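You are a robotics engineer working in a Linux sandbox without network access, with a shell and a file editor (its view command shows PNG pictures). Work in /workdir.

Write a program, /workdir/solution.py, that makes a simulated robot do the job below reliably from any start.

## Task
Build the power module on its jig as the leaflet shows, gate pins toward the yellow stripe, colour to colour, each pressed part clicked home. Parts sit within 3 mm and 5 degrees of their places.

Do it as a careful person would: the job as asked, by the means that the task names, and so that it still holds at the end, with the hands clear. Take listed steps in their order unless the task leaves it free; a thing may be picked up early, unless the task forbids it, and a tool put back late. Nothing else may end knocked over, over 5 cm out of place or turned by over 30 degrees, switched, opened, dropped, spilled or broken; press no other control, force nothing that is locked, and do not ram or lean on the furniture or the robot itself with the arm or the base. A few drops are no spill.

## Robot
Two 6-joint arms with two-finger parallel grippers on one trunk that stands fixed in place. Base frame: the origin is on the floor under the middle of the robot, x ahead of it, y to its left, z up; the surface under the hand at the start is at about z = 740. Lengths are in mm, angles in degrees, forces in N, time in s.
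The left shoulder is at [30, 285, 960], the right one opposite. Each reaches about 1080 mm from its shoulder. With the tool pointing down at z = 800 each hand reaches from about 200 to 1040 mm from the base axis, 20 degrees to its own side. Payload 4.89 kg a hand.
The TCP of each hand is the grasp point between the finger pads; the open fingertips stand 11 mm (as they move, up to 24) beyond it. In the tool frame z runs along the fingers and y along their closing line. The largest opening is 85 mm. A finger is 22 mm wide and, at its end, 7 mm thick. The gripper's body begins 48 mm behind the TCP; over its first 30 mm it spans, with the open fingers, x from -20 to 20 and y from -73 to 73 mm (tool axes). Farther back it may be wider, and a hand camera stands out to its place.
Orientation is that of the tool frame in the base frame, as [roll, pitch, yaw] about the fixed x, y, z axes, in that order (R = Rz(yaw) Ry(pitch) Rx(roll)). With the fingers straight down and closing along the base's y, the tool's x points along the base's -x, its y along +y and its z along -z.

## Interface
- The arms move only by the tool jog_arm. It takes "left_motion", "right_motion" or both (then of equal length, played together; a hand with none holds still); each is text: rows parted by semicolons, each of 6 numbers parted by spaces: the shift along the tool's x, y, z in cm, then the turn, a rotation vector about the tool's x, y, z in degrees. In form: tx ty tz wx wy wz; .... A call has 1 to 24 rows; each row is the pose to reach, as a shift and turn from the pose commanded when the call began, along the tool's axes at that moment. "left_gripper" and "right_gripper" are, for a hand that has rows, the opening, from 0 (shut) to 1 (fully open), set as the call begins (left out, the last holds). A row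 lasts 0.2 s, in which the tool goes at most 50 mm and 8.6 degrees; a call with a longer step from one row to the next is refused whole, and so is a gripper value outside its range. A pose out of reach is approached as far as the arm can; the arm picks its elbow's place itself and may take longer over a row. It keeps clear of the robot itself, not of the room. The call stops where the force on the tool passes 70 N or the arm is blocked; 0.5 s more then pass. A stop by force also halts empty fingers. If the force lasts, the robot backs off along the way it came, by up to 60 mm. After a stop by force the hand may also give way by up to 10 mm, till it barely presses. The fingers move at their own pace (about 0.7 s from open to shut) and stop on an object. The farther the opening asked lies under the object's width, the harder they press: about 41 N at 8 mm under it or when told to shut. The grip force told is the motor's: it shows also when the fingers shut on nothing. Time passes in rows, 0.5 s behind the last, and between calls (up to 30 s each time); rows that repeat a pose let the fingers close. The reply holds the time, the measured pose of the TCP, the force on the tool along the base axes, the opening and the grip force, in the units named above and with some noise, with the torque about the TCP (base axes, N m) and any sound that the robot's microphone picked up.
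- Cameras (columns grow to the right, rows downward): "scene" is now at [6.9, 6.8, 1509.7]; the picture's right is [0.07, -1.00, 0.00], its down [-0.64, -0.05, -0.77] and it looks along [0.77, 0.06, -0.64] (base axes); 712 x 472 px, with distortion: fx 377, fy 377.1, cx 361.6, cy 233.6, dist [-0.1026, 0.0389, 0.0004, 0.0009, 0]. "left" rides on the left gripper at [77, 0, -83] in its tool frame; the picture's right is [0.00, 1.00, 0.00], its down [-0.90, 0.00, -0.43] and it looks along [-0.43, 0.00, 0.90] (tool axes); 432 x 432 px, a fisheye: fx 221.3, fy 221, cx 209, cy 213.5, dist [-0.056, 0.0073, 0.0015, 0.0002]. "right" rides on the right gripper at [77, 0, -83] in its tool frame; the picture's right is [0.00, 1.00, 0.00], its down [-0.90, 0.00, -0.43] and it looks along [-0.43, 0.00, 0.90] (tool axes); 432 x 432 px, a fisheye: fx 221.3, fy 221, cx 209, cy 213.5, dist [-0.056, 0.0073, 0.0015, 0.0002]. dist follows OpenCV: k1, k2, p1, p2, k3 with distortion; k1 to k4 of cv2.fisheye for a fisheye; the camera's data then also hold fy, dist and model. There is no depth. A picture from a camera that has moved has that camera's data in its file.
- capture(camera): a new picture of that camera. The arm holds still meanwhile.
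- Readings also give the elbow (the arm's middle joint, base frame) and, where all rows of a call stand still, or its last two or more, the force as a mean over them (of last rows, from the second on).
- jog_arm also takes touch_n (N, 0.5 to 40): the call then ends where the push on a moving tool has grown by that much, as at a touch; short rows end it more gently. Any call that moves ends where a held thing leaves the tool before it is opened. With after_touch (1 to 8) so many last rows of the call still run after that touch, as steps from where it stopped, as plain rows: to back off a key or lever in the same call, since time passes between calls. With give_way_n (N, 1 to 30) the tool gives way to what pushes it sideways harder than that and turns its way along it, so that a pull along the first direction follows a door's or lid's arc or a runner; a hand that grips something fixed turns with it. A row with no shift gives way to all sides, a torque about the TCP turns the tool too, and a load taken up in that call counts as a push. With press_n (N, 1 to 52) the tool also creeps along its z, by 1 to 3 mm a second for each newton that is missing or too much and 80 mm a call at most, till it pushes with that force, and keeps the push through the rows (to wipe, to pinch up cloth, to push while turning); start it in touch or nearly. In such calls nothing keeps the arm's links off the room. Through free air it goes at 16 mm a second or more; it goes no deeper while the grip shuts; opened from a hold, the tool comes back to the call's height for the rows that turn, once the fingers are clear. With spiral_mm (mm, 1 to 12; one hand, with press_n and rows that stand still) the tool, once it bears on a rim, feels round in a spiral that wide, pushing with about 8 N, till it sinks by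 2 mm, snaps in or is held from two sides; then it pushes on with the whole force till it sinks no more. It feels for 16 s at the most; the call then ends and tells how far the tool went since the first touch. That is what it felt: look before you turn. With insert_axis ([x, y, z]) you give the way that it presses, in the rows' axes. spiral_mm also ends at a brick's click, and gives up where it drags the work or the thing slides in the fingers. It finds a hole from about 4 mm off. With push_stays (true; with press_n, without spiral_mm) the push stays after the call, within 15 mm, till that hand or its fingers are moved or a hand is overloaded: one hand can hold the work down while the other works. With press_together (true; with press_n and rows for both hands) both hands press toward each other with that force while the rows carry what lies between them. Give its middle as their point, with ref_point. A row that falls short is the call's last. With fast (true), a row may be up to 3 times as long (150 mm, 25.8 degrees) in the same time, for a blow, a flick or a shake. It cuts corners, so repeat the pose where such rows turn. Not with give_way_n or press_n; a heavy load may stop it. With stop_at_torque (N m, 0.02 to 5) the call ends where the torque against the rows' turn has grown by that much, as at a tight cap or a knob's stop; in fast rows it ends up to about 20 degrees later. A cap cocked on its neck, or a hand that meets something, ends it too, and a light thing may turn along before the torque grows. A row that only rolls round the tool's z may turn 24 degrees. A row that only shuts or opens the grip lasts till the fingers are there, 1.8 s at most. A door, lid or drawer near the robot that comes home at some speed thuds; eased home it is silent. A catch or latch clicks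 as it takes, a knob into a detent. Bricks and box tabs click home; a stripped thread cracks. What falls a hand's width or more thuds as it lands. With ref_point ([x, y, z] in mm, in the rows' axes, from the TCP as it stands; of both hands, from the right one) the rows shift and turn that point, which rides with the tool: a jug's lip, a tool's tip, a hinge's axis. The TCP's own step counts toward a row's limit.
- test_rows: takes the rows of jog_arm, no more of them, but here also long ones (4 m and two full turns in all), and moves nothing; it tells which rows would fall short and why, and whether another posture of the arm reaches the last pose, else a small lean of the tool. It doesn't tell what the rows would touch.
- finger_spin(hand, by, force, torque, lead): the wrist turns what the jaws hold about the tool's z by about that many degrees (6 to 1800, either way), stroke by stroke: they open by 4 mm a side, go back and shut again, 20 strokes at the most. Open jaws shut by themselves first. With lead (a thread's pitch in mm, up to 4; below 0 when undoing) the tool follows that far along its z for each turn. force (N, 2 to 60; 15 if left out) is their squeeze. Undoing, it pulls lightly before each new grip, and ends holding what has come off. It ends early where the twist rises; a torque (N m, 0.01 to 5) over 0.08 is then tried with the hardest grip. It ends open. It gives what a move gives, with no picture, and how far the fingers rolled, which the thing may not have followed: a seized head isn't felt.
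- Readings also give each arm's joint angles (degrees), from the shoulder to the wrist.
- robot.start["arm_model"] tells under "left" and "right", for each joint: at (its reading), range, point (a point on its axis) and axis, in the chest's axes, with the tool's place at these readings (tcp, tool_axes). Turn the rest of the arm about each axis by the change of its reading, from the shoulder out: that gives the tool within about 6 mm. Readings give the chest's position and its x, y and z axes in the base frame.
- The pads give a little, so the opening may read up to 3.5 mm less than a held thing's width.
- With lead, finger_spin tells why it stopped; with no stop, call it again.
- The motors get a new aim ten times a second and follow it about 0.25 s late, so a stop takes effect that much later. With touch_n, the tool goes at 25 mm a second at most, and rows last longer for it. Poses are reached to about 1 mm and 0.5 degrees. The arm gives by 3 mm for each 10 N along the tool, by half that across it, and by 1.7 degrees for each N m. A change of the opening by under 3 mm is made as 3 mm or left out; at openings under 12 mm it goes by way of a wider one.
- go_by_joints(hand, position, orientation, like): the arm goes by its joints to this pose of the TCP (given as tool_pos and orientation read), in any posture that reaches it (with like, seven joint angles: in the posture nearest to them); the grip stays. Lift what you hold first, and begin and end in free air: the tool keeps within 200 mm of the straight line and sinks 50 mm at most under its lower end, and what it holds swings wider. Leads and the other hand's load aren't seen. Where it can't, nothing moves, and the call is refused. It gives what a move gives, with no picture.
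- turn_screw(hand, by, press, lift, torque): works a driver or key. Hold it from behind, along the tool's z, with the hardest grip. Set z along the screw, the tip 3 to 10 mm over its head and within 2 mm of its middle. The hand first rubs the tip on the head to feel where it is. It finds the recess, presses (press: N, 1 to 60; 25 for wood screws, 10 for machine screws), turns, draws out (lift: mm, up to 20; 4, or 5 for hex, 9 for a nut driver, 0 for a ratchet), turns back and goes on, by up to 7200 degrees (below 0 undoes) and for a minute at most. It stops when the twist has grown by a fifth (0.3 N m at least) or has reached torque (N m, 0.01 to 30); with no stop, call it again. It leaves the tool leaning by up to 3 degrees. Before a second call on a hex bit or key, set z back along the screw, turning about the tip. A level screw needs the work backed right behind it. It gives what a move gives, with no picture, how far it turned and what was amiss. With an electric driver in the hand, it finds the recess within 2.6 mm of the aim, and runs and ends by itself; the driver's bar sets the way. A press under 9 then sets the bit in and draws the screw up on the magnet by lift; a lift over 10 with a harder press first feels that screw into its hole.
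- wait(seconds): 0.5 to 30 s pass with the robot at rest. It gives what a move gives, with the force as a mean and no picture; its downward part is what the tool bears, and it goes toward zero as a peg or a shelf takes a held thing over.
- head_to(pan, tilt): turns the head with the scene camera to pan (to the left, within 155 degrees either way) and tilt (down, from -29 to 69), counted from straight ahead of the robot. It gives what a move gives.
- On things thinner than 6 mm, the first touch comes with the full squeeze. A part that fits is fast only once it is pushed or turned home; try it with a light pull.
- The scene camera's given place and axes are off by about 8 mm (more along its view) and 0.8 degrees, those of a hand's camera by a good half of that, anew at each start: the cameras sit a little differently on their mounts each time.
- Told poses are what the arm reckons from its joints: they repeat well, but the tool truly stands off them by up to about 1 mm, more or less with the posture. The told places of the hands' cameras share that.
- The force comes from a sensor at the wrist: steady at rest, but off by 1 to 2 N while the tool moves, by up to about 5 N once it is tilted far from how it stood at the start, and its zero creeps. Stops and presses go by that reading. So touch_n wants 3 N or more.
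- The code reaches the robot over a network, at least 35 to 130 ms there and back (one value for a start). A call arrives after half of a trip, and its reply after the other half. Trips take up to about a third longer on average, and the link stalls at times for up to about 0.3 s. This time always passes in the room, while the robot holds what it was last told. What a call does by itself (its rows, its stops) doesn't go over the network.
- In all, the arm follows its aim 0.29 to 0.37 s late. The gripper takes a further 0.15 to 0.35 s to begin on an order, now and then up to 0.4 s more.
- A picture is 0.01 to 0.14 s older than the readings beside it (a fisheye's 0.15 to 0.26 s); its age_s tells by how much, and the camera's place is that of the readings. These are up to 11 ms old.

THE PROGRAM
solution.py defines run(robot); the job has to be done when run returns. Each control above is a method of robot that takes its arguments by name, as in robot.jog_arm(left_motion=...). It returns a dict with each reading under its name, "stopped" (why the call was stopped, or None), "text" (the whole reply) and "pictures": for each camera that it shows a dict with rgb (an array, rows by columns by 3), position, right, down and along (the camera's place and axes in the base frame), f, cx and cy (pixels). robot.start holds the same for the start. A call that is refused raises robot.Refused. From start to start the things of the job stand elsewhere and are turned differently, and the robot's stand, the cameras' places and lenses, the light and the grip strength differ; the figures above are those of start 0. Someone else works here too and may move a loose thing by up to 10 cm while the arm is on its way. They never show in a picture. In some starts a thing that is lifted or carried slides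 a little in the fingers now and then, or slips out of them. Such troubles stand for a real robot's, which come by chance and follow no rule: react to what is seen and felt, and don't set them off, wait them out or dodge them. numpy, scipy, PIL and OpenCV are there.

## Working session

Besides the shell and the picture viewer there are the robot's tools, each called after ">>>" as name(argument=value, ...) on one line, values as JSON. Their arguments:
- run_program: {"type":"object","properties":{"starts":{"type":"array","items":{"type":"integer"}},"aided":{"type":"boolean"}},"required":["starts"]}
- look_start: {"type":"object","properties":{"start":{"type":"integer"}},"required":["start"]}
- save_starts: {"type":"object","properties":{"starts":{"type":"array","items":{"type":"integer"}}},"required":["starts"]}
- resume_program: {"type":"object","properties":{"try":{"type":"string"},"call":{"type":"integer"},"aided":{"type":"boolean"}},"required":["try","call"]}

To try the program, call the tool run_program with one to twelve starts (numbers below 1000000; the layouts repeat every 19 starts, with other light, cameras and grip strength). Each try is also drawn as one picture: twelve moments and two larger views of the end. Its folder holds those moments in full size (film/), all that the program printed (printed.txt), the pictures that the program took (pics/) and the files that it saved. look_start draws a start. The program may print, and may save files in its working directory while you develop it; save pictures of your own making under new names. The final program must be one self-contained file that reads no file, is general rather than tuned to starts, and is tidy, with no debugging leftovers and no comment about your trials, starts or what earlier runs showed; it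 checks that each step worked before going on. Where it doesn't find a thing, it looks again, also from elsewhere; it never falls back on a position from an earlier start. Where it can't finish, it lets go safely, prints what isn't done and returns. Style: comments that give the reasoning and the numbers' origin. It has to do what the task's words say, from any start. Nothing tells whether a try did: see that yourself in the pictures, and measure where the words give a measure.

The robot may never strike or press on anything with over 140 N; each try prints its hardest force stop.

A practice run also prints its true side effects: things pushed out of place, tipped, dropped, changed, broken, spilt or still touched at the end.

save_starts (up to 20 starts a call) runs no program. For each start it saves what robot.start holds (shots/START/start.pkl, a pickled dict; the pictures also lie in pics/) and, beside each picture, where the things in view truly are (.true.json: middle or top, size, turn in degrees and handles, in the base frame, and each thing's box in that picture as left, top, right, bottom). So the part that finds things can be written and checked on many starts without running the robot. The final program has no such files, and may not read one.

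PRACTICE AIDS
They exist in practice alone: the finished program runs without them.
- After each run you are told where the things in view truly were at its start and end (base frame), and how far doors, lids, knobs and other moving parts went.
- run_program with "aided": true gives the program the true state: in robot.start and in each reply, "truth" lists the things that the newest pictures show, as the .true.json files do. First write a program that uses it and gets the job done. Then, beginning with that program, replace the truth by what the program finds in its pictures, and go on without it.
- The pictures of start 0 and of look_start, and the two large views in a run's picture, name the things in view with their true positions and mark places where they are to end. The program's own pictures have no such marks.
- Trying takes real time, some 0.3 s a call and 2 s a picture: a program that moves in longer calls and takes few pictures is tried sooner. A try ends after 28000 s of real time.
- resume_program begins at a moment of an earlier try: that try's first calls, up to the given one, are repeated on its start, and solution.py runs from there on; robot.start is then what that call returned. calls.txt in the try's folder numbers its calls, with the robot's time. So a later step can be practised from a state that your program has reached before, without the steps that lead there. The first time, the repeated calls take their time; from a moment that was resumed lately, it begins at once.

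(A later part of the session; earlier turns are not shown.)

```bash
cd /workdir; ls; ls dev; wc -l src/*.py; cat dev/build.sh; cat dev/m2.py
```

```text
dev
pics
runs
shots
solution.py
src
start0
arm0.py
ba.py
base.py
build.sh
cal.pkl
d.sh
drop.py
ed.py
ex1.py
ex2.py
ex3.py
ex4.py
kin.py
lib.py
m1.py
m2.py
m3.py
meas.py
mkresume.py
recorder.py
replay.py
snap.py
sv.py
tools.py
    91 src/a_head.py
   220 src/b_parts.py
   435 src/c_vision.py
    53 src/d_room.py
   232 src/e_arm.py
    62 src/f_calibration.py
   225 src/g_scene.py
   254 src/h_plan.py
   442 src/i_job.py
  2014 total
#!/bin/bash
# usage: dev/build.sh [main.py]  -> solution.py (with recorder, unless main is "final")
cd /workdir
python - "$@" <<'P'
import sys,glob
parts=[open(f).read().rstrip('\n') for f in sorted(glob.glob('src/*.py'))]
if sys.argv[1:]!=['final']:
    parts+=[open(f).read().rstrip('\n') for f in sys.argv[1:]]+[open('dev/recorder.py').read().rstrip('\n')]
open('solution.py','w').write('\n\n\n'.join(parts)+'\n')
P
python -c "compile(open('/workdir/solution.py').read(),'s','exec')" && wc -l solution.py
def extra(r): return [l for l in r['text'].split('\n') if not l.startswith(('time','left_','right_','chest','head pan','left joints','right joints'))]
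def snapshot(b, n):
    sc = b.scene; ref = lambda x: (KINDS.index(x.shape) if x.shape in KINDS else -1, x.T) if isinstance(x.shape, Kind) else (tuple(x.shape.high), x.T)
    _pk.dump(dict(n=n, call=len(_REC.log) - 1, hands=[(h.mounts, h.mount_error) for h in b.hands], outline=sc.outline,
        **{k: [ref(x) for x in getattr(sc, k)] for k in ('module', 'loose', 'props', 'strays')}, easel=ref(sc.easel)), open('snap%s.pkl' % n, 'wb'))
_fit_part, _locate = Builder.fit_part, Scene.locate
_B = []
def _fp(b, seat):
    n = SEATS.index(seat); _B[:] = [b, n]
    if n == 0: dbg('missing', [k.name for k in KINDS if b.scene.missing(k)])
    snapshot(b, n); dbg('=====', n, seat.kind.name); _fit_part(b, seat)
def _lo(sc, kind, views, middle, reach, *a):
    n = len(_REC.log) - 1; snapshot(_B[0], 'L%d' % n); dbg('survey', KINDS.index(kind), len(views), middle, reach)
    return _locate(sc, kind, views, middle, reach, *a)
Builder.fit_part, Scene.locate = _fp, _lo
```

```bash
cd /workdir; cat src/a_head.py src/b_parts.py
```

```text
"""Build the power module on its jig.

The hand cameras are calibrated on the jig and on their own fingertips.  Every part is found by matching a
small solid model to the pictures.  A part that lies on its side, or that the inserting hand cannot take
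as it is, is first set down upright on a free spot of the bench.  Each part is then looked at in the hand,
put in under force control, pressed till it clicks, and checked in a picture.

Lengths are in mm, angles in degrees, forces in N.  A pose is a 4 x 4 matrix.
"""
import contextlib
import functools
import itertools
import math
import re

import cv2
import numpy as np
from scipy.optimize import least_squares
from scipy.spatial.transform import Rotation

BENCH_Z = 740.0                 # height of the bench top, from the robot's data
X, Y, Z = np.eye(3)


class Setback(Exception):
    """A step did not go as planned; the caller looks again and plans anew."""


class DeadEnd(Exception):
    """The job cannot be finished."""


# ---------------------------------------------------------------------------------------------- poses

def unit(v):
    return v / np.maximum(np.linalg.norm(v, axis=-1, keepdims=True), 1e-12)


def pose(rotation=np.eye(3), position=(0, 0, 0)):
    result = np.eye(4)
    result[:3, :3], result[:3, 3] = rotation, position
    return result


def shift(x, y, z):
    return pose(position=(x, y, z))


def turn(axis, degrees=1.0):
    """The pose that turns about `axis` by its length times `degrees`."""
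    return pose(cv2.Rodrigues(np.radians(degrees) * np.asarray(axis, float))[0])


def inverse(T):
    return pose(T[:3, :3].T, -T[:3, :3].T @ T[:3, 3])


def apply(T, points):
    return points @ T[:3, :3].T + T[:3, 3]


def rotation_vector(T):
    return Rotation.from_matrix(T[:3, :3]).as_rotvec(degrees=True)


def angle_between(A, B):
    return math.degrees(math.acos(np.clip((np.sum(A[:3, :3] * B[:3, :3]) - 1) / 2, -1, 1)))


def distance(A, B):
    return float(np.linalg.norm(A[:3, 3] - B[:3, 3]))


def nudged(T, change, pivot):
    """T shifted by change[:3] and turned by the rotation vector change[3:] about the point `pivot`."""
    return shift(*(pivot + change[:3])) @ turn(change[3:]) @ shift(*-pivot) @ T


def raised(T, height):
    return shift(0, 0, height) @ T


def lean_of(T):
    """Angle between the vertical and the z line of a pose."""
    return math.degrees(math.acos(min(1.0, abs(T[2, 2]))))


def heading_of(T):
    """The direction on the bench of a pose's x, or of its z if the x stands upright."""
    line = T[:3, 0] if abs(T[2, 0]) < 0.7 else T[:3, 2]
    return math.degrees(math.atan2(line[1], line[0]))
# ---------------------------------------------------------------------------------------------- parts

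# Colours as multiples of the bench's grey in the same picture, which cancels the light and the colour cast.
COLOURS = {name: np.array(rgb, np.float32) for name, rgb in {
    'bench': (1.0, 1.0, 1.0), 'black': (.55, .54, .55), 'hole': (.25, .25, .24), 'well': (.62, .60, .50),
    'cream': (1.95, 1.92, 1.62), 'silver': (1.85, 1.85, 1.85), 'jig': (.76, 1.07, 1.42),
    'yellow': (2.05, 1.70, .45), 'brass': (1.70, 1.30, .40), 'copper': (1.85, 1.02, .52),
    'orange': (2.10, 1.10, .45), 'green': (.58, 1.35, .68), 'red': (1.55, .45, .45), 'blue': (.48, .80, 1.65),
    'pink': (2.05, 1.27, 1.40), 'nickel': (1.98, 1.87, 1.69), 'finger': (.27, .26, .24),
}.items()}


class Solid:
    """A convex prism along z.  A `mark` is only seen (a hole, a label); anything else is also in the way."""

    def __init__(self, outline, z0, z1, colour, mark=False):
        outline = np.array(outline, float)
        count = len(outline)
        self.colour, self.mark = colour, mark
        self.corners = np.array([(*xy, z) for z in (z0, z1) for xy in outline])
        sides = unit(np.cross(np.roll(self.corners[:count], -1, 0) - self.corners[:count], Z))
        self.normals = np.vstack([sides, Z, -Z])
        self.offsets = np.r_[np.sum(sides * self.corners[:count], 1), z1, -z0]
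        self.low, self.high = self.corners.min(0), self.corners.max(0)
        self.edges = []             # (one end, other end, normals of the two faces, seen only as an outline)
        for i in range(count):
            j = (i + 1) % count
            self.edges.append((self.corners[count + i], self.corners[count + j], sides[i], Z, False))
            if z1 - z0 > 0.5:
                self.edges.append((self.corners[i], self.corners[j], sides[i], -Z, False))
                self.edges.append((self.corners[j], self.corners[count + j], sides[i], sides[j], count > 4))


def box(x, y, width, depth, z0, z1, colour, mark=False):
    return Solid([(x + i * width / 2, y + j * depth / 2) for i, j in ((-1, -1), (1, -1), (1, 1), (-1, 1))],
                 z0, z1, colour, mark)


def rod(x, y, diameter, z0, z1, colour, mark=False):
    angles = np.radians(np.arange(0, 360, 22.5))
    return Solid(np.c_[x + diameter / 2 * np.cos(angles), y + diameter / 2 * np.sin(angles)], z0, z1, colour, mark)


def patch(x, y, width, depth, z, colour):
    return box(x, y, width, depth, z - 0.05, z + 0.05, colour, mark=True)


def spot(x, y, diameter, z, colour):
    return rod(x, y, diameter, z - 0.05, z + 0.05, colour, mark=True)


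class Shape:
    """A set of solids, with points along their edges for fitting it to pictures."""

    def __init__(self, solids, spacing=2.5):
        self.solids = solids
        self.blocks = [solid for solid in solids if not solid.mark]     # what a finger has to keep clear of
        self.corners = np.vstack([s.corners for s in solids])
        self.low, self.high = self.corners.min(0).round(1), self.corners.max(0).round(1)
        self.middle = (self.low + self.high) / 2
        self.radius = float(np.linalg.norm(self.high - self.middle))
        rows = []
        for solid in solids:
            for a, b, normal_1, normal_2, outline in solid.edges:
                count = max(1, round(np.linalg.norm(b - a) / spacing))
                rows += [(a + (b - a) * (i + 1) / (count + 1), unit(b - a), normal_1, normal_2, outline)
                         for i in range(count)]
        self.points, self.tangents, self.normals_1, self.normals_2, self.outline = map(np.array, zip(*rows))


class Grip:
    """Two opposite faces of a box: `axis` (0, 1 or 2) is the closing line, `low` and `high` are its corners.

    `offsets` are the places along the faces that the pads may take, `spin` turns the box about the part's z.
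    A grip that is only `for_carrying` holds the part well enough to move it, but not to press it home.
    """

    def __init__(self, axis, low, high, offsets=range(-14, 15, 2), spin=0, for_carrying=False):
        low, high, R = np.array(low, float), np.array(high, float), turn(Z, spin)[:3, :3]
        self.line, self.middle, self.width = R[:, axis], R @ (low + high) / 2, high[axis] - low[axis]
        self.offsets, self.for_carrying = np.array(offsets, float), for_carrying
        spans = [np.arange(a + 0.5, b) - (a + b) / 2 if i != axis else [0] for i, (a, b) in enumerate(zip(low, high))]
        self.face = np.array(list(itertools.product(*spans))) @ R.T         # a point for each square millimetre


# The ways a part can rest, as the turn from upright.
UPRIGHT, ON_FRONT, ON_END, UPSIDE_DOWN = np.eye(4), turn(X, 90), turn(Y, 90), turn(X, 180)
ANY_REST = (ON_FRONT, UPRIGHT, ON_END, UPSIDE_DOWN)


class Kind(Shape):
    """A kind of part, modelled as it stands in the module: origin under its middle, x along the module."""

    def __init__(self, name, solids, colour, count=1, grips=(), rests=(UPRIGHT,), turns=(0,), risers=(0,),
                 spacing=2.5, shades=(), telltale=None, blocks=None):
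        super().__init__(solids, spacing)
        self.blocks = blocks or self.blocks
        self.name, self.count, self.grips = name, count, grips
        self.large = self.radius > 50
        self.plate = self.large and len(rests) == 1     # too wide to turn over as it falls
        self.colour = colour        # the colour by which it is spotted
        self.telltale = telltale    # a second colour that has to show, where the first could be a shadow
        self.rests = rests          # how it may be found lying
        self.turns = turns          # turns about its z that leave it the same
        self.shades = shades        # (normal, dark points, light points, least contrast) that tell its top from its bottom
        self.risers = risers        # heights above the bench at which it may be found

    def resting(self, rest, x, y, yaw, height=0.0):
        """The pose of the part at rest with its middle over (x, y)."""
        middle, lowest = apply(rest, self.middle), apply(rest, self.corners)[:, 2].min()
        return shift(x, y, BENCH_Z + height) @ turn(Z, yaw) @ shift(-middle[0], -middle[1], -lowest) @ rest


def cap_shades(width, depth, seam):
    """A cap is hollow below, which is 70 % darker, and has a seam near its top, which is 6 % darker."""
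    hollow = np.outer(np.linspace(-5, 5, 9), X)
    shades = [(-Z, hollow, hollow + (depth / 2 - 1.5) * Y, 0.25)]
    for normal, along, half, span in ((Y, X, depth / 2, width / 2), (X, Y, width / 2, depth / 2)):
        for side in (-1, 1):
            line = side * half * normal + np.outer(np.linspace(2 - span, span - 2, 15), along) + seam * Z
            shades.append((side * normal, line, np.vstack([line - 1.4 * Z, line + 1.4 * Z]), 0.03))
    return shades


# All sizes below are measured in calibrated close-ups of the parts.
PITCH = 42.2                                                    # between the three bays
BAYS = (-PITCH, 0.0, PITCH)
POSTS = [(x, y) for x in (-88.0, 88.0) for y in (16.0, -16.0)]  # the jig's four pins
BAY_Y, HEADER_Y, TERMINAL_X, LUG_Y, LID_Y = 4.7, -22.9, 68.6, 10.2, 6.2
BED_Z, FRAME_Z, FLOOR_Z, FRAME_TOP, LID_TOP = 18.0, 21.0, 23.0, 39.0, 45.0     # heights over the bench
COVER_COLOURS = ('orange', 'green', 'yellow')                   # the lid's patches from left to right
HALF_TURN, ANY_TURN = (0, 180), (0, 90, 180, 270)

JIG = Kind('jig', [box(0, 0, 242, 110.2, 0, 10, 'jig'), box(0, 0, 193.6, 41.7, 10, BED_Z, 'silver'),
                   patch(0, -47.9, 190, 12.4, 10.2, 'yellow')]
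           + [rod(x, y, 5, BED_Z, 40, 'well') for x, y in POSTS], 'jig', spacing=8)
BASEPLATE = Kind('baseplate', [box(0, 0, 194, 52, 0, 5, 'nickel')] + [spot(x, y, 6, 5, 'hole') for x, y in POSTS],
                 'nickel', grips=[Grip(1, (-97, -26, 0), (97, 26, 5), (0, -10, 10, -20, 20))],
                 turns=HALF_TURN, risers=(12, 0), spacing=6)
FRAME = Kind('frame', [box(0, 0, 150, 59, 0, 18, 'cream'), box(0, 0, 201, 59, 0, 10, 'cream')]
             + [patch(x, BAY_Y, 39, 43, 18, 'well') for x in BAYS]
             + [patch(x, HEADER_Y, 18.8, 7.8, 18, 'well') for x in BAYS]
             + [patch(x, BAY_Y, 8.8, 18.8, 18, 'well') for x in (-TERMINAL_X, TERMINAL_X)]
             + [patch(-TERMINAL_X, -11.8, 9, 8, 18, 'red'), patch(TERMINAL_X, -11.8, 9, 8, 18, 'blue')]
             + [spot(x, y, 10.6, 10, 'hole') for x, y in POSTS],
             'cream', grips=[Grip(1, (-75, -29.5, 0), (75, 29.5, 18), (0, -20, 20))], spacing=6,
             blocks=[box(0, 27.85, 150, 3.3, 0, 18, 'cream'), box(0, -23.15, 150, 12.7, 0, 18, 'cream')]
             + [box(side * x, 0, width, 59, 0, height, 'cream') for side in (-1, 1)
                for x, width, height in ((PITCH / 2, 3.2, 18), (68.35, 13.3, 18), (87.75, 25.5, 10))])
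BUSHING = Kind('bushing', [rod(0, 0, 9.8, 0, 8, 'brass'), rod(0, 0, 13.8, 8, 18, 'brass')]
               + [spot(0, 0, 6, z, 'hole') for z in (0, 18)],
               'brass', count=4, grips=[Grip(0, (-6.9, -2, 8), (6.9, 2, 18), spin=spin) for spin in (0, 45, 90, 135)]
               + [Grip(2, (-4, -4, 0), (4, 4, 18), for_carrying=True)],
               rests=(ON_FRONT, UPRIGHT, UPSIDE_DOWN), turns=ANY_TURN, spacing=1.5)
SUBSTRATE = Kind('substrate', [box(0, 0, 38, 42, 0, 1.5, 'silver'), patch(0, 0, 34.6, 38.6, 1.6, 'copper'),
                               box(0, LUG_Y, 14, 2.5, 1.5, 37, 'copper')]
                 + [patch(x, y, w, d, 1.8, 'black') for x in (-8.5, 8.5) for y, w, d in ((-11, 10, 10), (0, 8, 5))],
                 'copper', count=3, spacing=3,
                 grips=[Grip(axis, (-7, LUG_Y - 1.25, 12), (7, LUG_Y + 1.25, 37), for_carrying=axis == 0) for axis in (1, 0)])
TERMINALS = [Kind(colour + ' terminal', [box(0, 0, 8, 18, 0, 24, colour), box(0, 0, 2, 14, 24, 38, 'copper')],
                  colour, grips=[Grip(axis, (-4, -9, 0), (4, 9, 24)) for axis in (0, 1)],
                  rests=(UPRIGHT, ON_END, ON_FRONT), turns=HALF_TURN, spacing=2)
             for colour in ('red', 'blue')]
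HEADER = Kind('header', [box(0, 0, 18, 7, 0, 19, 'black')]
              + [box(x, 0, 1.6, 1.6, 19, 26, 'brass') for x in (-5.0, -1.67, 1.67, 5.0)],
              'black', count=3, grips=[Grip(axis, (-9, -3.5, 0), (9, 3.5, 19)) for axis in (0, 1)]
              + [Grip(2, (-6, -3.5, 0), (6, 3.5, 26), for_carrying=True)],
              rests=(ON_FRONT, UPRIGHT, ON_END), turns=HALF_TURN, spacing=2, telltale='brass')
LID = Kind('lid', [box(0, 0, 125.4, 47, 0, 6, 'black')]
           + [patch(x, 8.7, 16.8, 5.4, 6, 'hole') for x in BAYS]
           + [patch(x, -3.9, 22.4, 7.5, 6, colour) for x, colour in zip(BAYS, COVER_COLOURS)],
           'black', grips=[Grip(1, (-62, -23.5, 0), (62, 23.5, 6), (-PITCH / 2, PITCH / 2))], risers=(12, 0),
           spacing=4)
COVERS = [Kind(colour + ' cover', [box(0, 0, 22, 11, 0, 19, colour)], colour,
               grips=[Grip(axis, (-11, -5.5, 0), (11, 5.5, 19), for_carrying=axis == 2) for axis in (0, 1, 2)],
               rests=ANY_REST, turns=HALF_TURN, spacing=2, shades=cap_shades(22, 11, 16.3))
          for colour in COVER_COLOURS]
BAR = Kind('shorting bar', [box(0, 0, 109, 11, 0, 12, 'pink')], 'pink',
           grips=[Grip(axis, (-54, -5.5, 0), (54, 5.5, 12), (0, -PITCH / 2, PITCH / 2), for_carrying=axis == 2)
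                  for axis in (1, 2)],
           rests=ANY_REST, turns=HALF_TURN, spacing=4, shades=cap_shades(109, 11, 8.25))
KINDS = [FRAME, BASEPLATE, LID, BAR, SUBSTRATE, *COVERS, *TERMINALS, BUSHING, HEADER]     # the plainest to see first


class Body:
    """A shape somewhere in the room."""

    def __init__(self, shape, T):
        self.shape, self.T = shape, T
        self.rivals = []            # other poses that its picture allows
        self.surveyed = False       # whether it was measured from several sides
        self.askew = False          # whether it lies on anything but the bare bench

    @property
    def middle(self):
        return apply(self.T, self.shape.middle)

    @property
    def base(self):
        """The height of its lowest point over the bench."""
        return apply(self.T, self.shape.corners)[:, 2].min() - BENCH_Z


def fingertip(opening):
    """How far the fingertips stand beyond the TCP: each swings on a 57 mm link, from 11 (open) to 24.2."""
    return 24.2 - 57.15 + math.sqrt(57.15 ** 2 - (opening / 2 - 6) ** 2)


@functools.lru_cache(maxsize=None)
def hand_shapes(opening):
    """What a hand's camera sees of its own hand: the two pads, and generous boxes that hide the rest."""
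    tip, half = fingertip(opening), opening / 2
    pads, rest = [], [box(0, 0, 50, 180, -90, -44, None)]
    for side in (-1, 1):
        pads.append(box(0, side * (half + 3.2), 22, 6.4, tip - 38, tip - 3.7, 'finger'))
        rest.append(box(0, side * (half + 10.5), 24, 8, tip - 38, tip - 10, None))
        rest.append(box(0, side * (half + 17), 42, 42, -60, tip - 32, None))
    return Shape(pads), Shape(rest, spacing=100)
```

```bash
cd /workdir; cat src/i_job.py
```

```text
# ---------------------------------------------------------------------------------------------- the job

# The leaflet's steps in their order.
SEATS = ([Seat(BASEPLATE, 0, 0, BED_Z, 22, 5, -4, (0, 0, 5)), Seat(FRAME, 0, 0, FRAME_Z, 19, 1, 1, (0, -16, 18))]
         + [Seat(BUSHING, *POSTS[i], FLOOR_Z, 17, 6.5, 11, (0, 0, 18), 1) for i in (0, 3, 1, 2)]
         + [Seat(SUBSTRATE, x, BAY_Y, FLOOR_Z, 16, 9, 19, (0, LUG_Y, 37)) for x in BAYS]
         + [Seat(kind, x, BAY_Y, 29, 10, 7, 12, (0, 0, 38), 1) for kind, x in zip(TERMINALS, (-TERMINAL_X, TERMINAL_X))]
         + [Seat(HEADER, x, HEADER_Y, 29, 10, 5.5, 11.5, (0, 12.5, 19), 1) for x in BAYS]
         + [Seat(LID, 0, LID_Y, FRAME_TOP, 21, 9, 1.2, (0, -8, 6), 1)]
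         + [Seat(kind, x, BAY_Y + LUG_Y, LID_TOP, 15, 10, 7, (0, 0, 19), 1) for kind, x in zip(COVERS, BAYS)]
         + [Seat(BAR, 0, HEADER_Y, 48, 8, 4.5, 3, (0, 0, 12), 1)])


class Builder:
    def __init__(self, robot):
        self.hands = [Hand(robot, 'left'), Hand(robot, 'right')]
        self.scene = Scene()
        self.move = None            # the last one begun
        self.source = None          # where its part was taken from
        self.placed = None          # the part that has been let go in its seat, till it is pressed home

    # Looking

    def park(self, hand):
        rest = shift(520, hand.sign * 620, 960) @ POINTING_DOWN
        if distance(hand.T, rest) > 20:
            hand.travel(rest, self.scene.obstacles())

    def use(self, hand):
        """Only one arm is over the bench at a time."""
        for other in self.hands:
            if other is not hand:
                self.park(other)

    def look(self, hand):
        view = hand.view(*hand.photograph())
        return self.scene.balanced(view, [Body(hand.load.shape, hand.T @ hand.load.T)] if hand.load else [])

    def hover(self, hand, point, reach, opening=20.0, bound_for=None, slant=0, bearing=0):
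        """Bring a camera over a point, as near to that slant as the arm can, and turned to suit the next pose."""
        self.use(hand)
        obstacles = self.scene.obstacles()
        for more in range(0, 49 - slant, 8):
            poses = hand.sight_poses(np.r_[point[:2], BENCH_Z], reach + more, slant + more, bearing)
            gap, lowest = hand.room(poses, obstacles, (opening,))
            poses = poses[(gap > 10) & (lowest > TRAVEL_HEIGHT + 2)]
            if len(poses) > 3:
                effort = hand.effort(poses) + (0 if bound_for is None else 1.5 * hand.effort(poses, bound_for))
                return hand.travel(poses[np.argmin(effort)], obstacles, opening)
        raise Setback('the %s hand cannot look at %s' % (hand.side, np.round(point[:2])))

    def nearer_hand(self, point):
        return self.hands[int(point[1] < 0)]

    def sweep(self, stagger):
        """Pictures of the whole strip of bench that the arms can reach.  Each shows some 180 mm around."""
        shots = []
        for hand, columns in zip(self.hands, ((50, 300, 550), (-450, -200))):
            for x, y in [(735, y) for y in columns] + [(955, y) for y in columns[::-1]]:
                self.hover(hand, (x, y + stagger), 285)
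                shots.append((hand, hand.photograph()))
        return shots

    def get_bearings(self, stagger):
        """Find the jig, calibrate both cameras on it, and chart the bench with all parts."""
        scene, shots = self.scene, self.sweep(stagger)
        scene.module = [Body(JIG, find_jig([scene.balanced(hand.view(*shot)) for hand, shot in shots]))]
        for hand in self.hands[::-1]:
            self.use(hand)
            views = []
            for goal in calibration_poses(hand, scene.module[0].T, scene.obstacles()):
                hand.travel(goal, scene.obstacles())
                views.append(self.look(hand))
            scene.module[0].T = calibrate(hand, views, scene.module[0].T)
        views = [scene.balanced(hand.view(*shot)) for hand, shot in shots]
        scene.chart(views)
        scene.recognise(views, [view.eye for view in views], 200)

    def survey(self, kind, point, reach, least=LIKELY):
        """Look for a part from three sides, which also finds it askew or on top of the module."""
        hand, views = self.nearer_hand(point), []
        for choices in ((-80, -50, -25), (0,), (80, 50, 25)):
            for bearing in choices:
                with contextlib.suppress(Setback):
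                    self.hover(hand, point, 190 + reach / 3, slant=28 * (bearing != 0), bearing=bearing)
                    views.append(self.look(hand))
                    break
        part = self.scene.locate(kind, views, point, reach, FAINT if reach > 60 else least) if len(views) > 1 else None
        if part and reach > 60:     # the rim of a wide search is seen poorly
            return self.survey(kind, part.middle, 30, least)
        if part:
            self.scene.loose.append(part)
            self.scene.strays = [stray for stray in self.scene.strays if not overlap(stray, part)]

    def scan(self, point):
        """Look for parts that lie on the bench around a point."""
        point = np.clip(point[:2], (650, -520), (955, 620))
        self.hover(self.nearer_hand(point), point, 260)
        view = self.look(self.nearer_hand(point))
        self.scene.update(view, view.eye, 190)

    def search(self, kind):
        """Look for a missing part: where it was lost, on the module, all over the bench, then at what is odd."""
        scene = self.scene
        hints, scene.hints = scene.hints[::-1], []

        def visit(points, *survey):
            for point in points:
                with contextlib.suppress(Setback):
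                    if scene.missing(kind):
                        self.survey(kind, point, *survey) if survey else self.scan(point)

        for least in (LIKELY, FAINT):       # when it is nowhere else, a poor match is worth a try
            visit(hints)
            visit(hints, 110, least)
            visit([hint[:2] + step for hint in hints for step in ((-70, 70), (-70, -70))])
            visit([apply(scene.module[0].T, side * 70 * X) for side in (-1, 1)], 80, least)
            visit([(x, y + stagger) for stagger in (0, 125) for y in range(-450, 551, 250) for x in (735, 955)])
            visit([stray.middle for stray in scene.strays], 40, least)
        if scene.missing(kind):
            raise DeadEnd('a %s is nowhere to be seen' % kind.name)

    # Moving a part

    def plan(self, parts, seat):
        """Of these parts the one that needs the fewest moves, and its first move."""
        planners = [Planner(self.scene, self.hands, part, seat) for part in parts]
        for stops in range(4):
            for planner in planners:
                move = planner.first_move(planner.part.T, stops)
                if move:
                    dbg('plan', seat.kind.name, 'stops', stops, move.hand.side, 'w', move.grip.width, 'lean', lean_of(planner.part.T @ move.grasp),
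                        lean_of(move.target @ move.grasp), 'to', move.target[:3, 3], 'merit', move.merit, len(planner.known))
                    return planner.part, move
        for planner in planners:
            move = planner.push()
            if move:
                dbg('plan push', move.hand.side, planner.part.middle, (move.target - planner.part.T)[:3, 3], lean_of(planner.part.T @ move.grasp))
                return planner.part, move
        self.scene.strays = []
        self.doubt(parts[0], 'no way was found to take the %s')

    def doubt(self, part, complaint):
        """Give up the move; the part will be measured anew, from several sides."""
        self.scene.doubts.append(part.middle)
        raise Setback(complaint % part.shape.name)

    def inspect(self, part, move):
        """Look at a part from close above; returns it as it is found there, and the view."""
        kind, place = part.shape, part.middle
        self.hover(move.hand, place, 190 if kind.large else 162, move.opening, part.T @ move.grasp)
        view = self.look(move.hand)
        self.scene.update(view, place, 75)
        found = [body for body in self.scene.loose if body.shape is kind and np.linalg.norm(body.middle - place) < 25]
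        if not found:
            self.scene.hints.append(place)
            raise Setback('the %s is no longer where it was' % kind.name)
        return min(found, key=lambda body: np.linalg.norm(body.middle - place)), view

    def above(self, hand, goal, opening):
        """The pose straight over `goal` at which the hand and its load are at the height for travelling."""
        lowest = hand.room(goal[None], self.scene.obstacles(), (opening,), hand.load, -90)[1][0]
        return raised(goal, max(15, TRAVEL_HEIGHT + 2 - lowest))

    def confirm(self, part, top_view, view):
        """Refine a part's pose by a second view, from over the grasp; is it still there, and does it lie that way?"""
        kind, others = part.shape, [body for body in self.scene.bodies if body is not part]
        flats = [Flat(v, part.middle, kind.radius + 35, 1.0 + kind.large) for v in (top_view, view)]
        steep = view.eye[2] - BENCH_Z > 0.5 * np.linalg.norm(view.eye - part.middle)
        judged = [self.scene.judge(kind, T, flats[:1 + steep], others) for T in [part.T] + part.rivals * int(steep)]
        merit, _, best = max(judged, key=lambda entry: entry[0])
        misread = merit > judged[0][0] + 0.08
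        part.T = (best if misread else judged[0][2]).T
        evidence = fit(part, [view], others, HELD_FAST, reaches=(2.5,))[1] + flats[1].likeness(part)
        dbg('hover fit', steep, np.array([j[0] for j in judged]), evidence, part.middle)
        if misread or evidence < 0.6:
            self.doubt(part, 'the %s does not lie as it seemed to')

    def pick(self, part, move, top_view):
        """Take a part.  The pads give, so the opening may read 3.5 mm less than its width."""
        hand, scene, width = move.hand, self.scene, move.grip.width
        self.use(hand)
        hand.travel(self.above(hand, backed(part.T @ move.grasp, 12), width), scene.obstacles(), move.opening)
        if not part.surveyed:
            self.confirm(part, top_view, self.look(hand))
        goal = part.T @ move.grasp
        touched = hand.feel(backed(goal, 12)) or hand.feel(goal, 2.5)
        dbg('at grasp', touched, (inverse(goal) @ hand.T)[:3, 3], rotation_vector(inverse(goal) @ hand.T))
        arrived = distance(hand.T, goal) < 3
        if arrived:
            hand.grip(0)
        if not (arrived and max(1.0, width - 3.5) < hand.opening < width + 1.5):
            dbg('opening', hand.opening, width)
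            hand.grip(move.opening)
            hand.go(backed(hand.aim, 15))
            scene.misses.append(goal)
            self.doubt(part, 'the fingers did not get hold of the %s as they should')
        hand.load = Body(part.shape, centred(inverse(hand.T) @ part.T, move))
        scene.loose.remove(part)
        self.source = None if part.askew else part.T
        if part.base > 8 and not part.askew:
            scene.props.append(plain_block(raised(part.T, BENCH_Z - part.T[2, 3]), *(part.shape.high - part.shape.low)[:2], 12))

    def push(self, part, move):
        """Slide a part along with the shut fingertips.  It may turn or fall over, so it is measured anew."""
        hand, start = move.hand, part.T @ move.grasp
        self.use(hand)
        hand.travel(self.above(hand, start, 0), self.scene.obstacles(), 0)
        if not (hand.feel(raised(start, 12)) or hand.feel(start, 2.5)):
            hand.feel(move.target @ move.grasp)
            part.T = shift(*(hand.T - start)[:2, 3], 0) @ part.T
        self.doubt(part, 'the %s has to be pushed into the open first')

    def set_down(self, move, target):
        hand, scene = move.hand, self.scene
        goal = target @ inverse(hand.load.T)
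        hand.travel(self.above(hand, goal, hand.opening), scene.obstacles())
        touched = hand.feel(raised(goal, 9)) or hand.feel(raised(goal, -3), 1.2)
        dbg('set down', touched, hand.T[2, 3] - goal[2, 3], hand.force)
        scene.loose.append(Body(hand.load.shape, target))
        scene.props = [prop for prop in scene.props if not overlap(prop, scene.loose[-1])]
        hand.load = None
        hand.grip(opening_for(move.grip, 3))

    # Fitting a part

    def locate_module(self, view, held=()):
        """Set the module where this view shows it, which takes out the error of this arm in this posture."""
        module = self.scene.module
        T, quality = fit(module[0], [view], [*self.scene.bodies, *held], FLAT,
                         riders=[body for body in module[1:] if body.shape.large])
        change = T @ np.linalg.inv(module[0].T)
        dbg('module', quality, T[:3, 3] - module[0].T[:3, 3], heading_of(T) - heading_of(module[0].T))
        if quality < 0.5:
            raise Setback('the module does not look as it should')
        for body in module:
            body.T = change @ body.T
        return change

    def locate_load(self, hand, view):
        """A plate may have slid or tipped between the pads, which tells at its ends."""
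        held = Body(hand.load.shape, hand.T @ hand.load.T)
        T, quality = max((fit(held, [view], self.scene.bodies, (5, 1, 8, 1, 5, 2), hand.T[:3, :3], reaches)
                          for reaches in ((2.5, 1.5), (8, 4, 2.5, 1.5))),
                         key=lambda found: found[1] - distance(found[0], held.T) / 100)
        dbg('in hand', quality, (inverse(hand.T) @ T)[:3, 3] - hand.load.T[:3, 3], rotation_vector(inverse(hand.T) @ T @ inverse(hand.load.T)))
        if quality < 0.5:
            raise Setback('the %s is not in the fingers as it was taken' % held.shape.name)
        hand.load.T = inverse(hand.T) @ T

    def insert(self, move, seat):
        """Bring the held part into its seat, with a light push only."""
        hand, scene, kind = move.hand, self.scene, seat.kind
        clicks = hand.clicks
        for _ in range(2):
            hand.travel(raised(move.target, seat.entry + 9) @ inverse(hand.load.T), scene.obstacles())
            view = self.look(hand)
            if kind.plate:
                self.locate_load(hand, view)
            move.target = self.locate_module(view, [Body(kind, hand.T @ hand.load.T)]) @ move.target
            goal = move.target @ inverse(hand.load.T)

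            def state(tag):
                P = inverse(scene.module[0].T @ seat.offset) @ hand.T @ hand.load.T
                dbg('  ', tag, P[:3, 3], 'F', hand.force, 'o', hand.opening)

            hand.go(raised(goal, seat.entry + 8))
            hand.feel(raised(goal, -5), 1.5)
            state('feel')
            if hand.T[2, 3] - goal[2, 3] > seat.slack:
                reply = hand.jog([hand.aim] * 3, press_n=9, spiral_mm=3)
                state('spiral ' + ' | '.join(extra(reply))[42:75])
            if -3.5 < hand.T[2, 3] - goal[2, 3] < seat.slack or hand.clicks > clicks:
                return
        scene.misses.append(self.source @ move.grasp)
        raise Setback('the %s does not go into its seat' % kind.name)

    def press_home(self, hand, seat, clicks):
        """Push on the placed part with shut fingertips, since it would slide between the pads; tells if it is home."""
        place, goals, leans = self.placed.T, [], []
        yaws = (90, 270) if seat.kind is HEADER else ANY_TURN       # the fingers' flat side passes beside its pins
        for angle, yaw, lean in itertools.product(seat.kind.turns[:2], yaws, range(0, 19, 3)):
            T = place @ turn(Z, angle) @ shift(*seat.top) @ turn(Z, yaw) @ POINTING_DOWN
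            tipped = rotation_vector(hand.toward_shoulder(T[:3, 3], lean))
            goals.append(nudged(T, np.r_[0, 0, 0, tipped], T[:3, 3]) @ shift(0, 0, -fingertip(0)))
            leans.append(lean)
        goals = np.array(goals)
        gap = hand.room(goals, self.scene.obstacles(without=self.placed), (0,))[0]
        best = np.argmin(hand.effort(goals) + 40 * np.array(leans) - 60 * np.clip(gap, 0, 4) + 9999 * (gap < 0))
        goal = goals[best]
        hand.rise(100)
        hand.go(raised(goal, hand.aim[2, 3] - goal[2, 3]), 0, rest=3)
        for force, aside in ((30, 0), (50, 0.8), (50, -0.8)) if seat.clicks else ((6, 0), (15, 0)):
            aim = shift(*aside * place[:3, 1]) @ goal
            hand.go(raised(aim, 12), rest=1)
            touched = hand.feel(raised(aim, -4), 2)
            before = hand.T[2, 3] - goal[2, 3]
            if touched and hand.T[2, 3] - goal[2, 3] < seat.slack + 1:
                hand.jog([hand.aim] * 8, press_n=force)
            height = hand.T[2, 3] - goal[2, 3]
            dbg('   press', force, touched, before, height, hand.force, 'lean', leans[best], gap[best], 'clicks', self.clicks - clicks)
            hand.go(raised(hand.aim, 30))
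            if touched and abs(height) < 1.8 and self.clicks >= clicks + seat.clicks:
                return True
        return touched and abs(height) < 1.0        # all the way down under the hardest push, though no click was heard

    @property
    def clicks(self):
        return sum(hand.clicks for hand in self.hands)

    def recover(self):
        """Get back to empty hands, high over the bench.  A part that is still held is set down again."""
        for hand in self.hands:
            if hand.load and hand.holds:
                self.set_down(self.move, self.move.target if self.source is None else self.source)
            elif hand.load:
                self.scene.hints.append(apply(hand.T @ hand.load.T, hand.load.shape.middle))
                hand.load = None
            hand.rise(90)

    def find(self, kind):
        """Clear up what was lost or doubted, and return the parts of a kind that may be taken next."""
        scene = self.scene
        for part in [body for body in scene.loose if any(math.dist(body.middle, place) < 10 for place in scene.doubts)]:
            scene.doubts = [place for place in scene.doubts if math.dist(part.middle, place) >= 10]
            scene.loose.remove(part)
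            self.survey(part.shape, part.middle, 45)
            if scene.missing(part.shape):
                scene.hints.append(part.middle)
        if scene.missing(kind):
            self.search(kind)
        parts = [body for body in scene.loose if body.shape is kind]
        return [body for body in parts if body.askew] or parts      # a fallen one may be in the way of the others

    def advance(self, seat):
        """One move toward filling a seat; returns the hand that is to press the part, if it is in."""
        scene, parts, view = self.scene, self.find(seat.kind), None
        if parts[0].askew and seat.holds(parts[0].T, scene.module[0].T):    # it fell right into its place
            hand, place = self.nearer_hand(parts[0].middle), scene.module[0].T @ seat.offset
            self.hover(hand, place[:3, 3], 200)
            place = self.locate_module(self.look(hand)) @ place
            scene.loose.remove(parts[0])
            return self.settle(hand, Body(seat.kind, place))
        part, move = self.plan(parts, seat)
        for _ in range(0 if part.surveyed else 2):
            hand = move.hand
            part, view = self.inspect(part, move)
            part, move = self.plan([part], seat)
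            if move.hand is hand:
                break
        if not move.grip:
            return self.push(part, move)
        self.move = move
        self.pick(part, move, view)
        if not move.final:
            return self.set_down(move, move.target)
        self.insert(move, seat)
        move.hand.load = None
        move.hand.grip(opening_for(move.grip, 2.5))
        return self.settle(move.hand, Body(seat.kind, move.target))

    def settle(self, hand, part):
        self.placed = part
        self.scene.module.append(part)
        return hand

    def fit_part(self, seat):
        """Fill a seat.  A part may need four moves; the other rounds are for mishaps."""
        clicks, hand = self.clicks, None
        for _ in range(16):
            try:
                self.recover()
                hand = hand or self.advance(seat)
                if hand and self.press_home(hand, seat, clicks):
                    return
                if hand:
                    hand = None
                    self.scene.loose.append(self.scene.module.pop())
                    self.doubt(self.placed, 'the %s is not home')
            except Setback as setback:
                print(setback)
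        raise DeadEnd('the %s could not be fitted' % seat.kind.name)

    def begin(self):
        for stagger in (0, 70, -70):
            try:
                return self.get_bearings(stagger)
            except Setback as setback:
                print(setback)
                self.recover()
        raise DeadEnd('the jig was not found')

    def review(self):
        """A last look at the module: the names of the parts in plain sight that do not show as they should."""
        module, hand = self.scene.module, self.nearer_hand(self.scene.module[0].middle)
        self.hover(hand, module[0].middle, 220)
        view = self.look(hand)
        self.locate_module(view)
        dbg('review', np.array([(Edges(view, part, module, 2.5).expected, fit(part, [view], module, HELD_FAST, reaches=(2.5,))[1]) for part in module[1:]]).T)
        return [part.shape.name for part in module[1:] if Edges(view, part, module, 2.5).expected > 30
                and fit(part, [view], module, HELD_FAST, reaches=(2.5,))[1] < 0.3]

    def withdraw(self):
        """Leave the work with empty hands.  A part that cannot be put back is lowered till it rests on something."""
        with contextlib.suppress(Setback):
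            self.recover()
        for hand in self.hands:
            with contextlib.suppress(Setback):
                if hand.load:
                    hand.load = None
                    hand.feel(raised(hand.aim, BENCH_Z - hand.T[2, 3]))
                    hand.grip(hand.opening + 8)
                hand.rise(130)
                self.park(hand)


def backed(T, height):
    """A tool pose raised, but along the pads' faces if they are not upright."""
    return shift(*height * unit(Z - T[:3, 1] * T[2, 1])) @ T


def centred(T, move):
    """A held part's pose in the tool's frame, once the pads have drawn it to their middle and squared it."""
    line = apply(pose(T[:3, :3]), move.grip.line)
    line *= np.sign(line[1])
    middle = apply(T, move.grip.middle)
    return nudged(T, np.r_[0, -middle[1], 0, np.degrees(np.cross(line, Y))], middle)


def run(robot):
    builder, to_do = Builder(robot), list(SEATS)
    try:
        builder.begin()
        while to_do:
            builder.fit_part(to_do[0])
            to_do.pop(0)
        amiss = builder.review()
        print('The module is built.' if not amiss else 'Fitted, but not seen in place: ' + ', '.join(amiss))
    except (DeadEnd, Setback) as reason:
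        print('Stopped: %s. Not fitted: %s' % (reason, ', '.join(seat.kind.name for seat in to_do) or 'nothing'))
    finally:
        builder.withdraw()
```

```bash
cd /workdir; dev/build.sh dev/m2.py; cat dev/recorder.py; df -h /workdir | tail -1; free -m
```

```text
2074 solution.py
import pickle as _pk, traceback as _tb, time as _time
class _Rec:
    def __init__(s, robot):
        s._r, s.start, s.Refused, s.log, s.t = robot, robot.start, robot.Refused, [], 0.0
        s.log.append(('start', {}, s._strip(robot.start)))
    def _strip(s, r):
        r = dict(r); r['pictures'] = {k: {a: b for a, b in p.items() if a != 'rgb'} for k, p in r.get('pictures', {}).items()}
        return r
    def __getattr__(s, name):
        def call(**kw):
            try: r = getattr(s._r, name)(**kw)
            except s._r.Refused as e:
                s.log.append((name, kw, {'refused': str(e)})); raise
            s.log.append((name, kw, s._strip(r))); s.t = r.get('time', s.t)
            return r
        return call
_inner = run
_REC = None
def dbg(*a):
    _DBG.append('[%d %.0fs] ' % (len(_REC.log) - 1, _REC.t) + ' '.join(str(np.round(x, 2)) if isinstance(x, (np.ndarray, float)) else str(x) for x in a))
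_DBG = []
_print = print
def print(*a):
    dbg('PRINT', *a); _print(*a)
def run(robot):
    global _REC
    np.set_printoptions(precision=2, suppress=True, linewidth=200)
    _REC = _Rec(robot); t0 = _time.process_time()
    try: _inner(_REC)
    except Exception: print('CRASH', _tb.format_exc()[-900:])
    finally:
        dbg('cpu', _time.process_time() - t0)
        _pk.dump(_REC.log, open('log.pkl', 'wb')); open('dbg.txt', 'w').write('\n'.join(_DBG) + '\n')
/dev/vda        252G  1.8G   80G   3% /
               total        used        free      shared  buff/cache   available
Mem:            3984         241        3815          13         102        3743
Swap:              0           0           0
```

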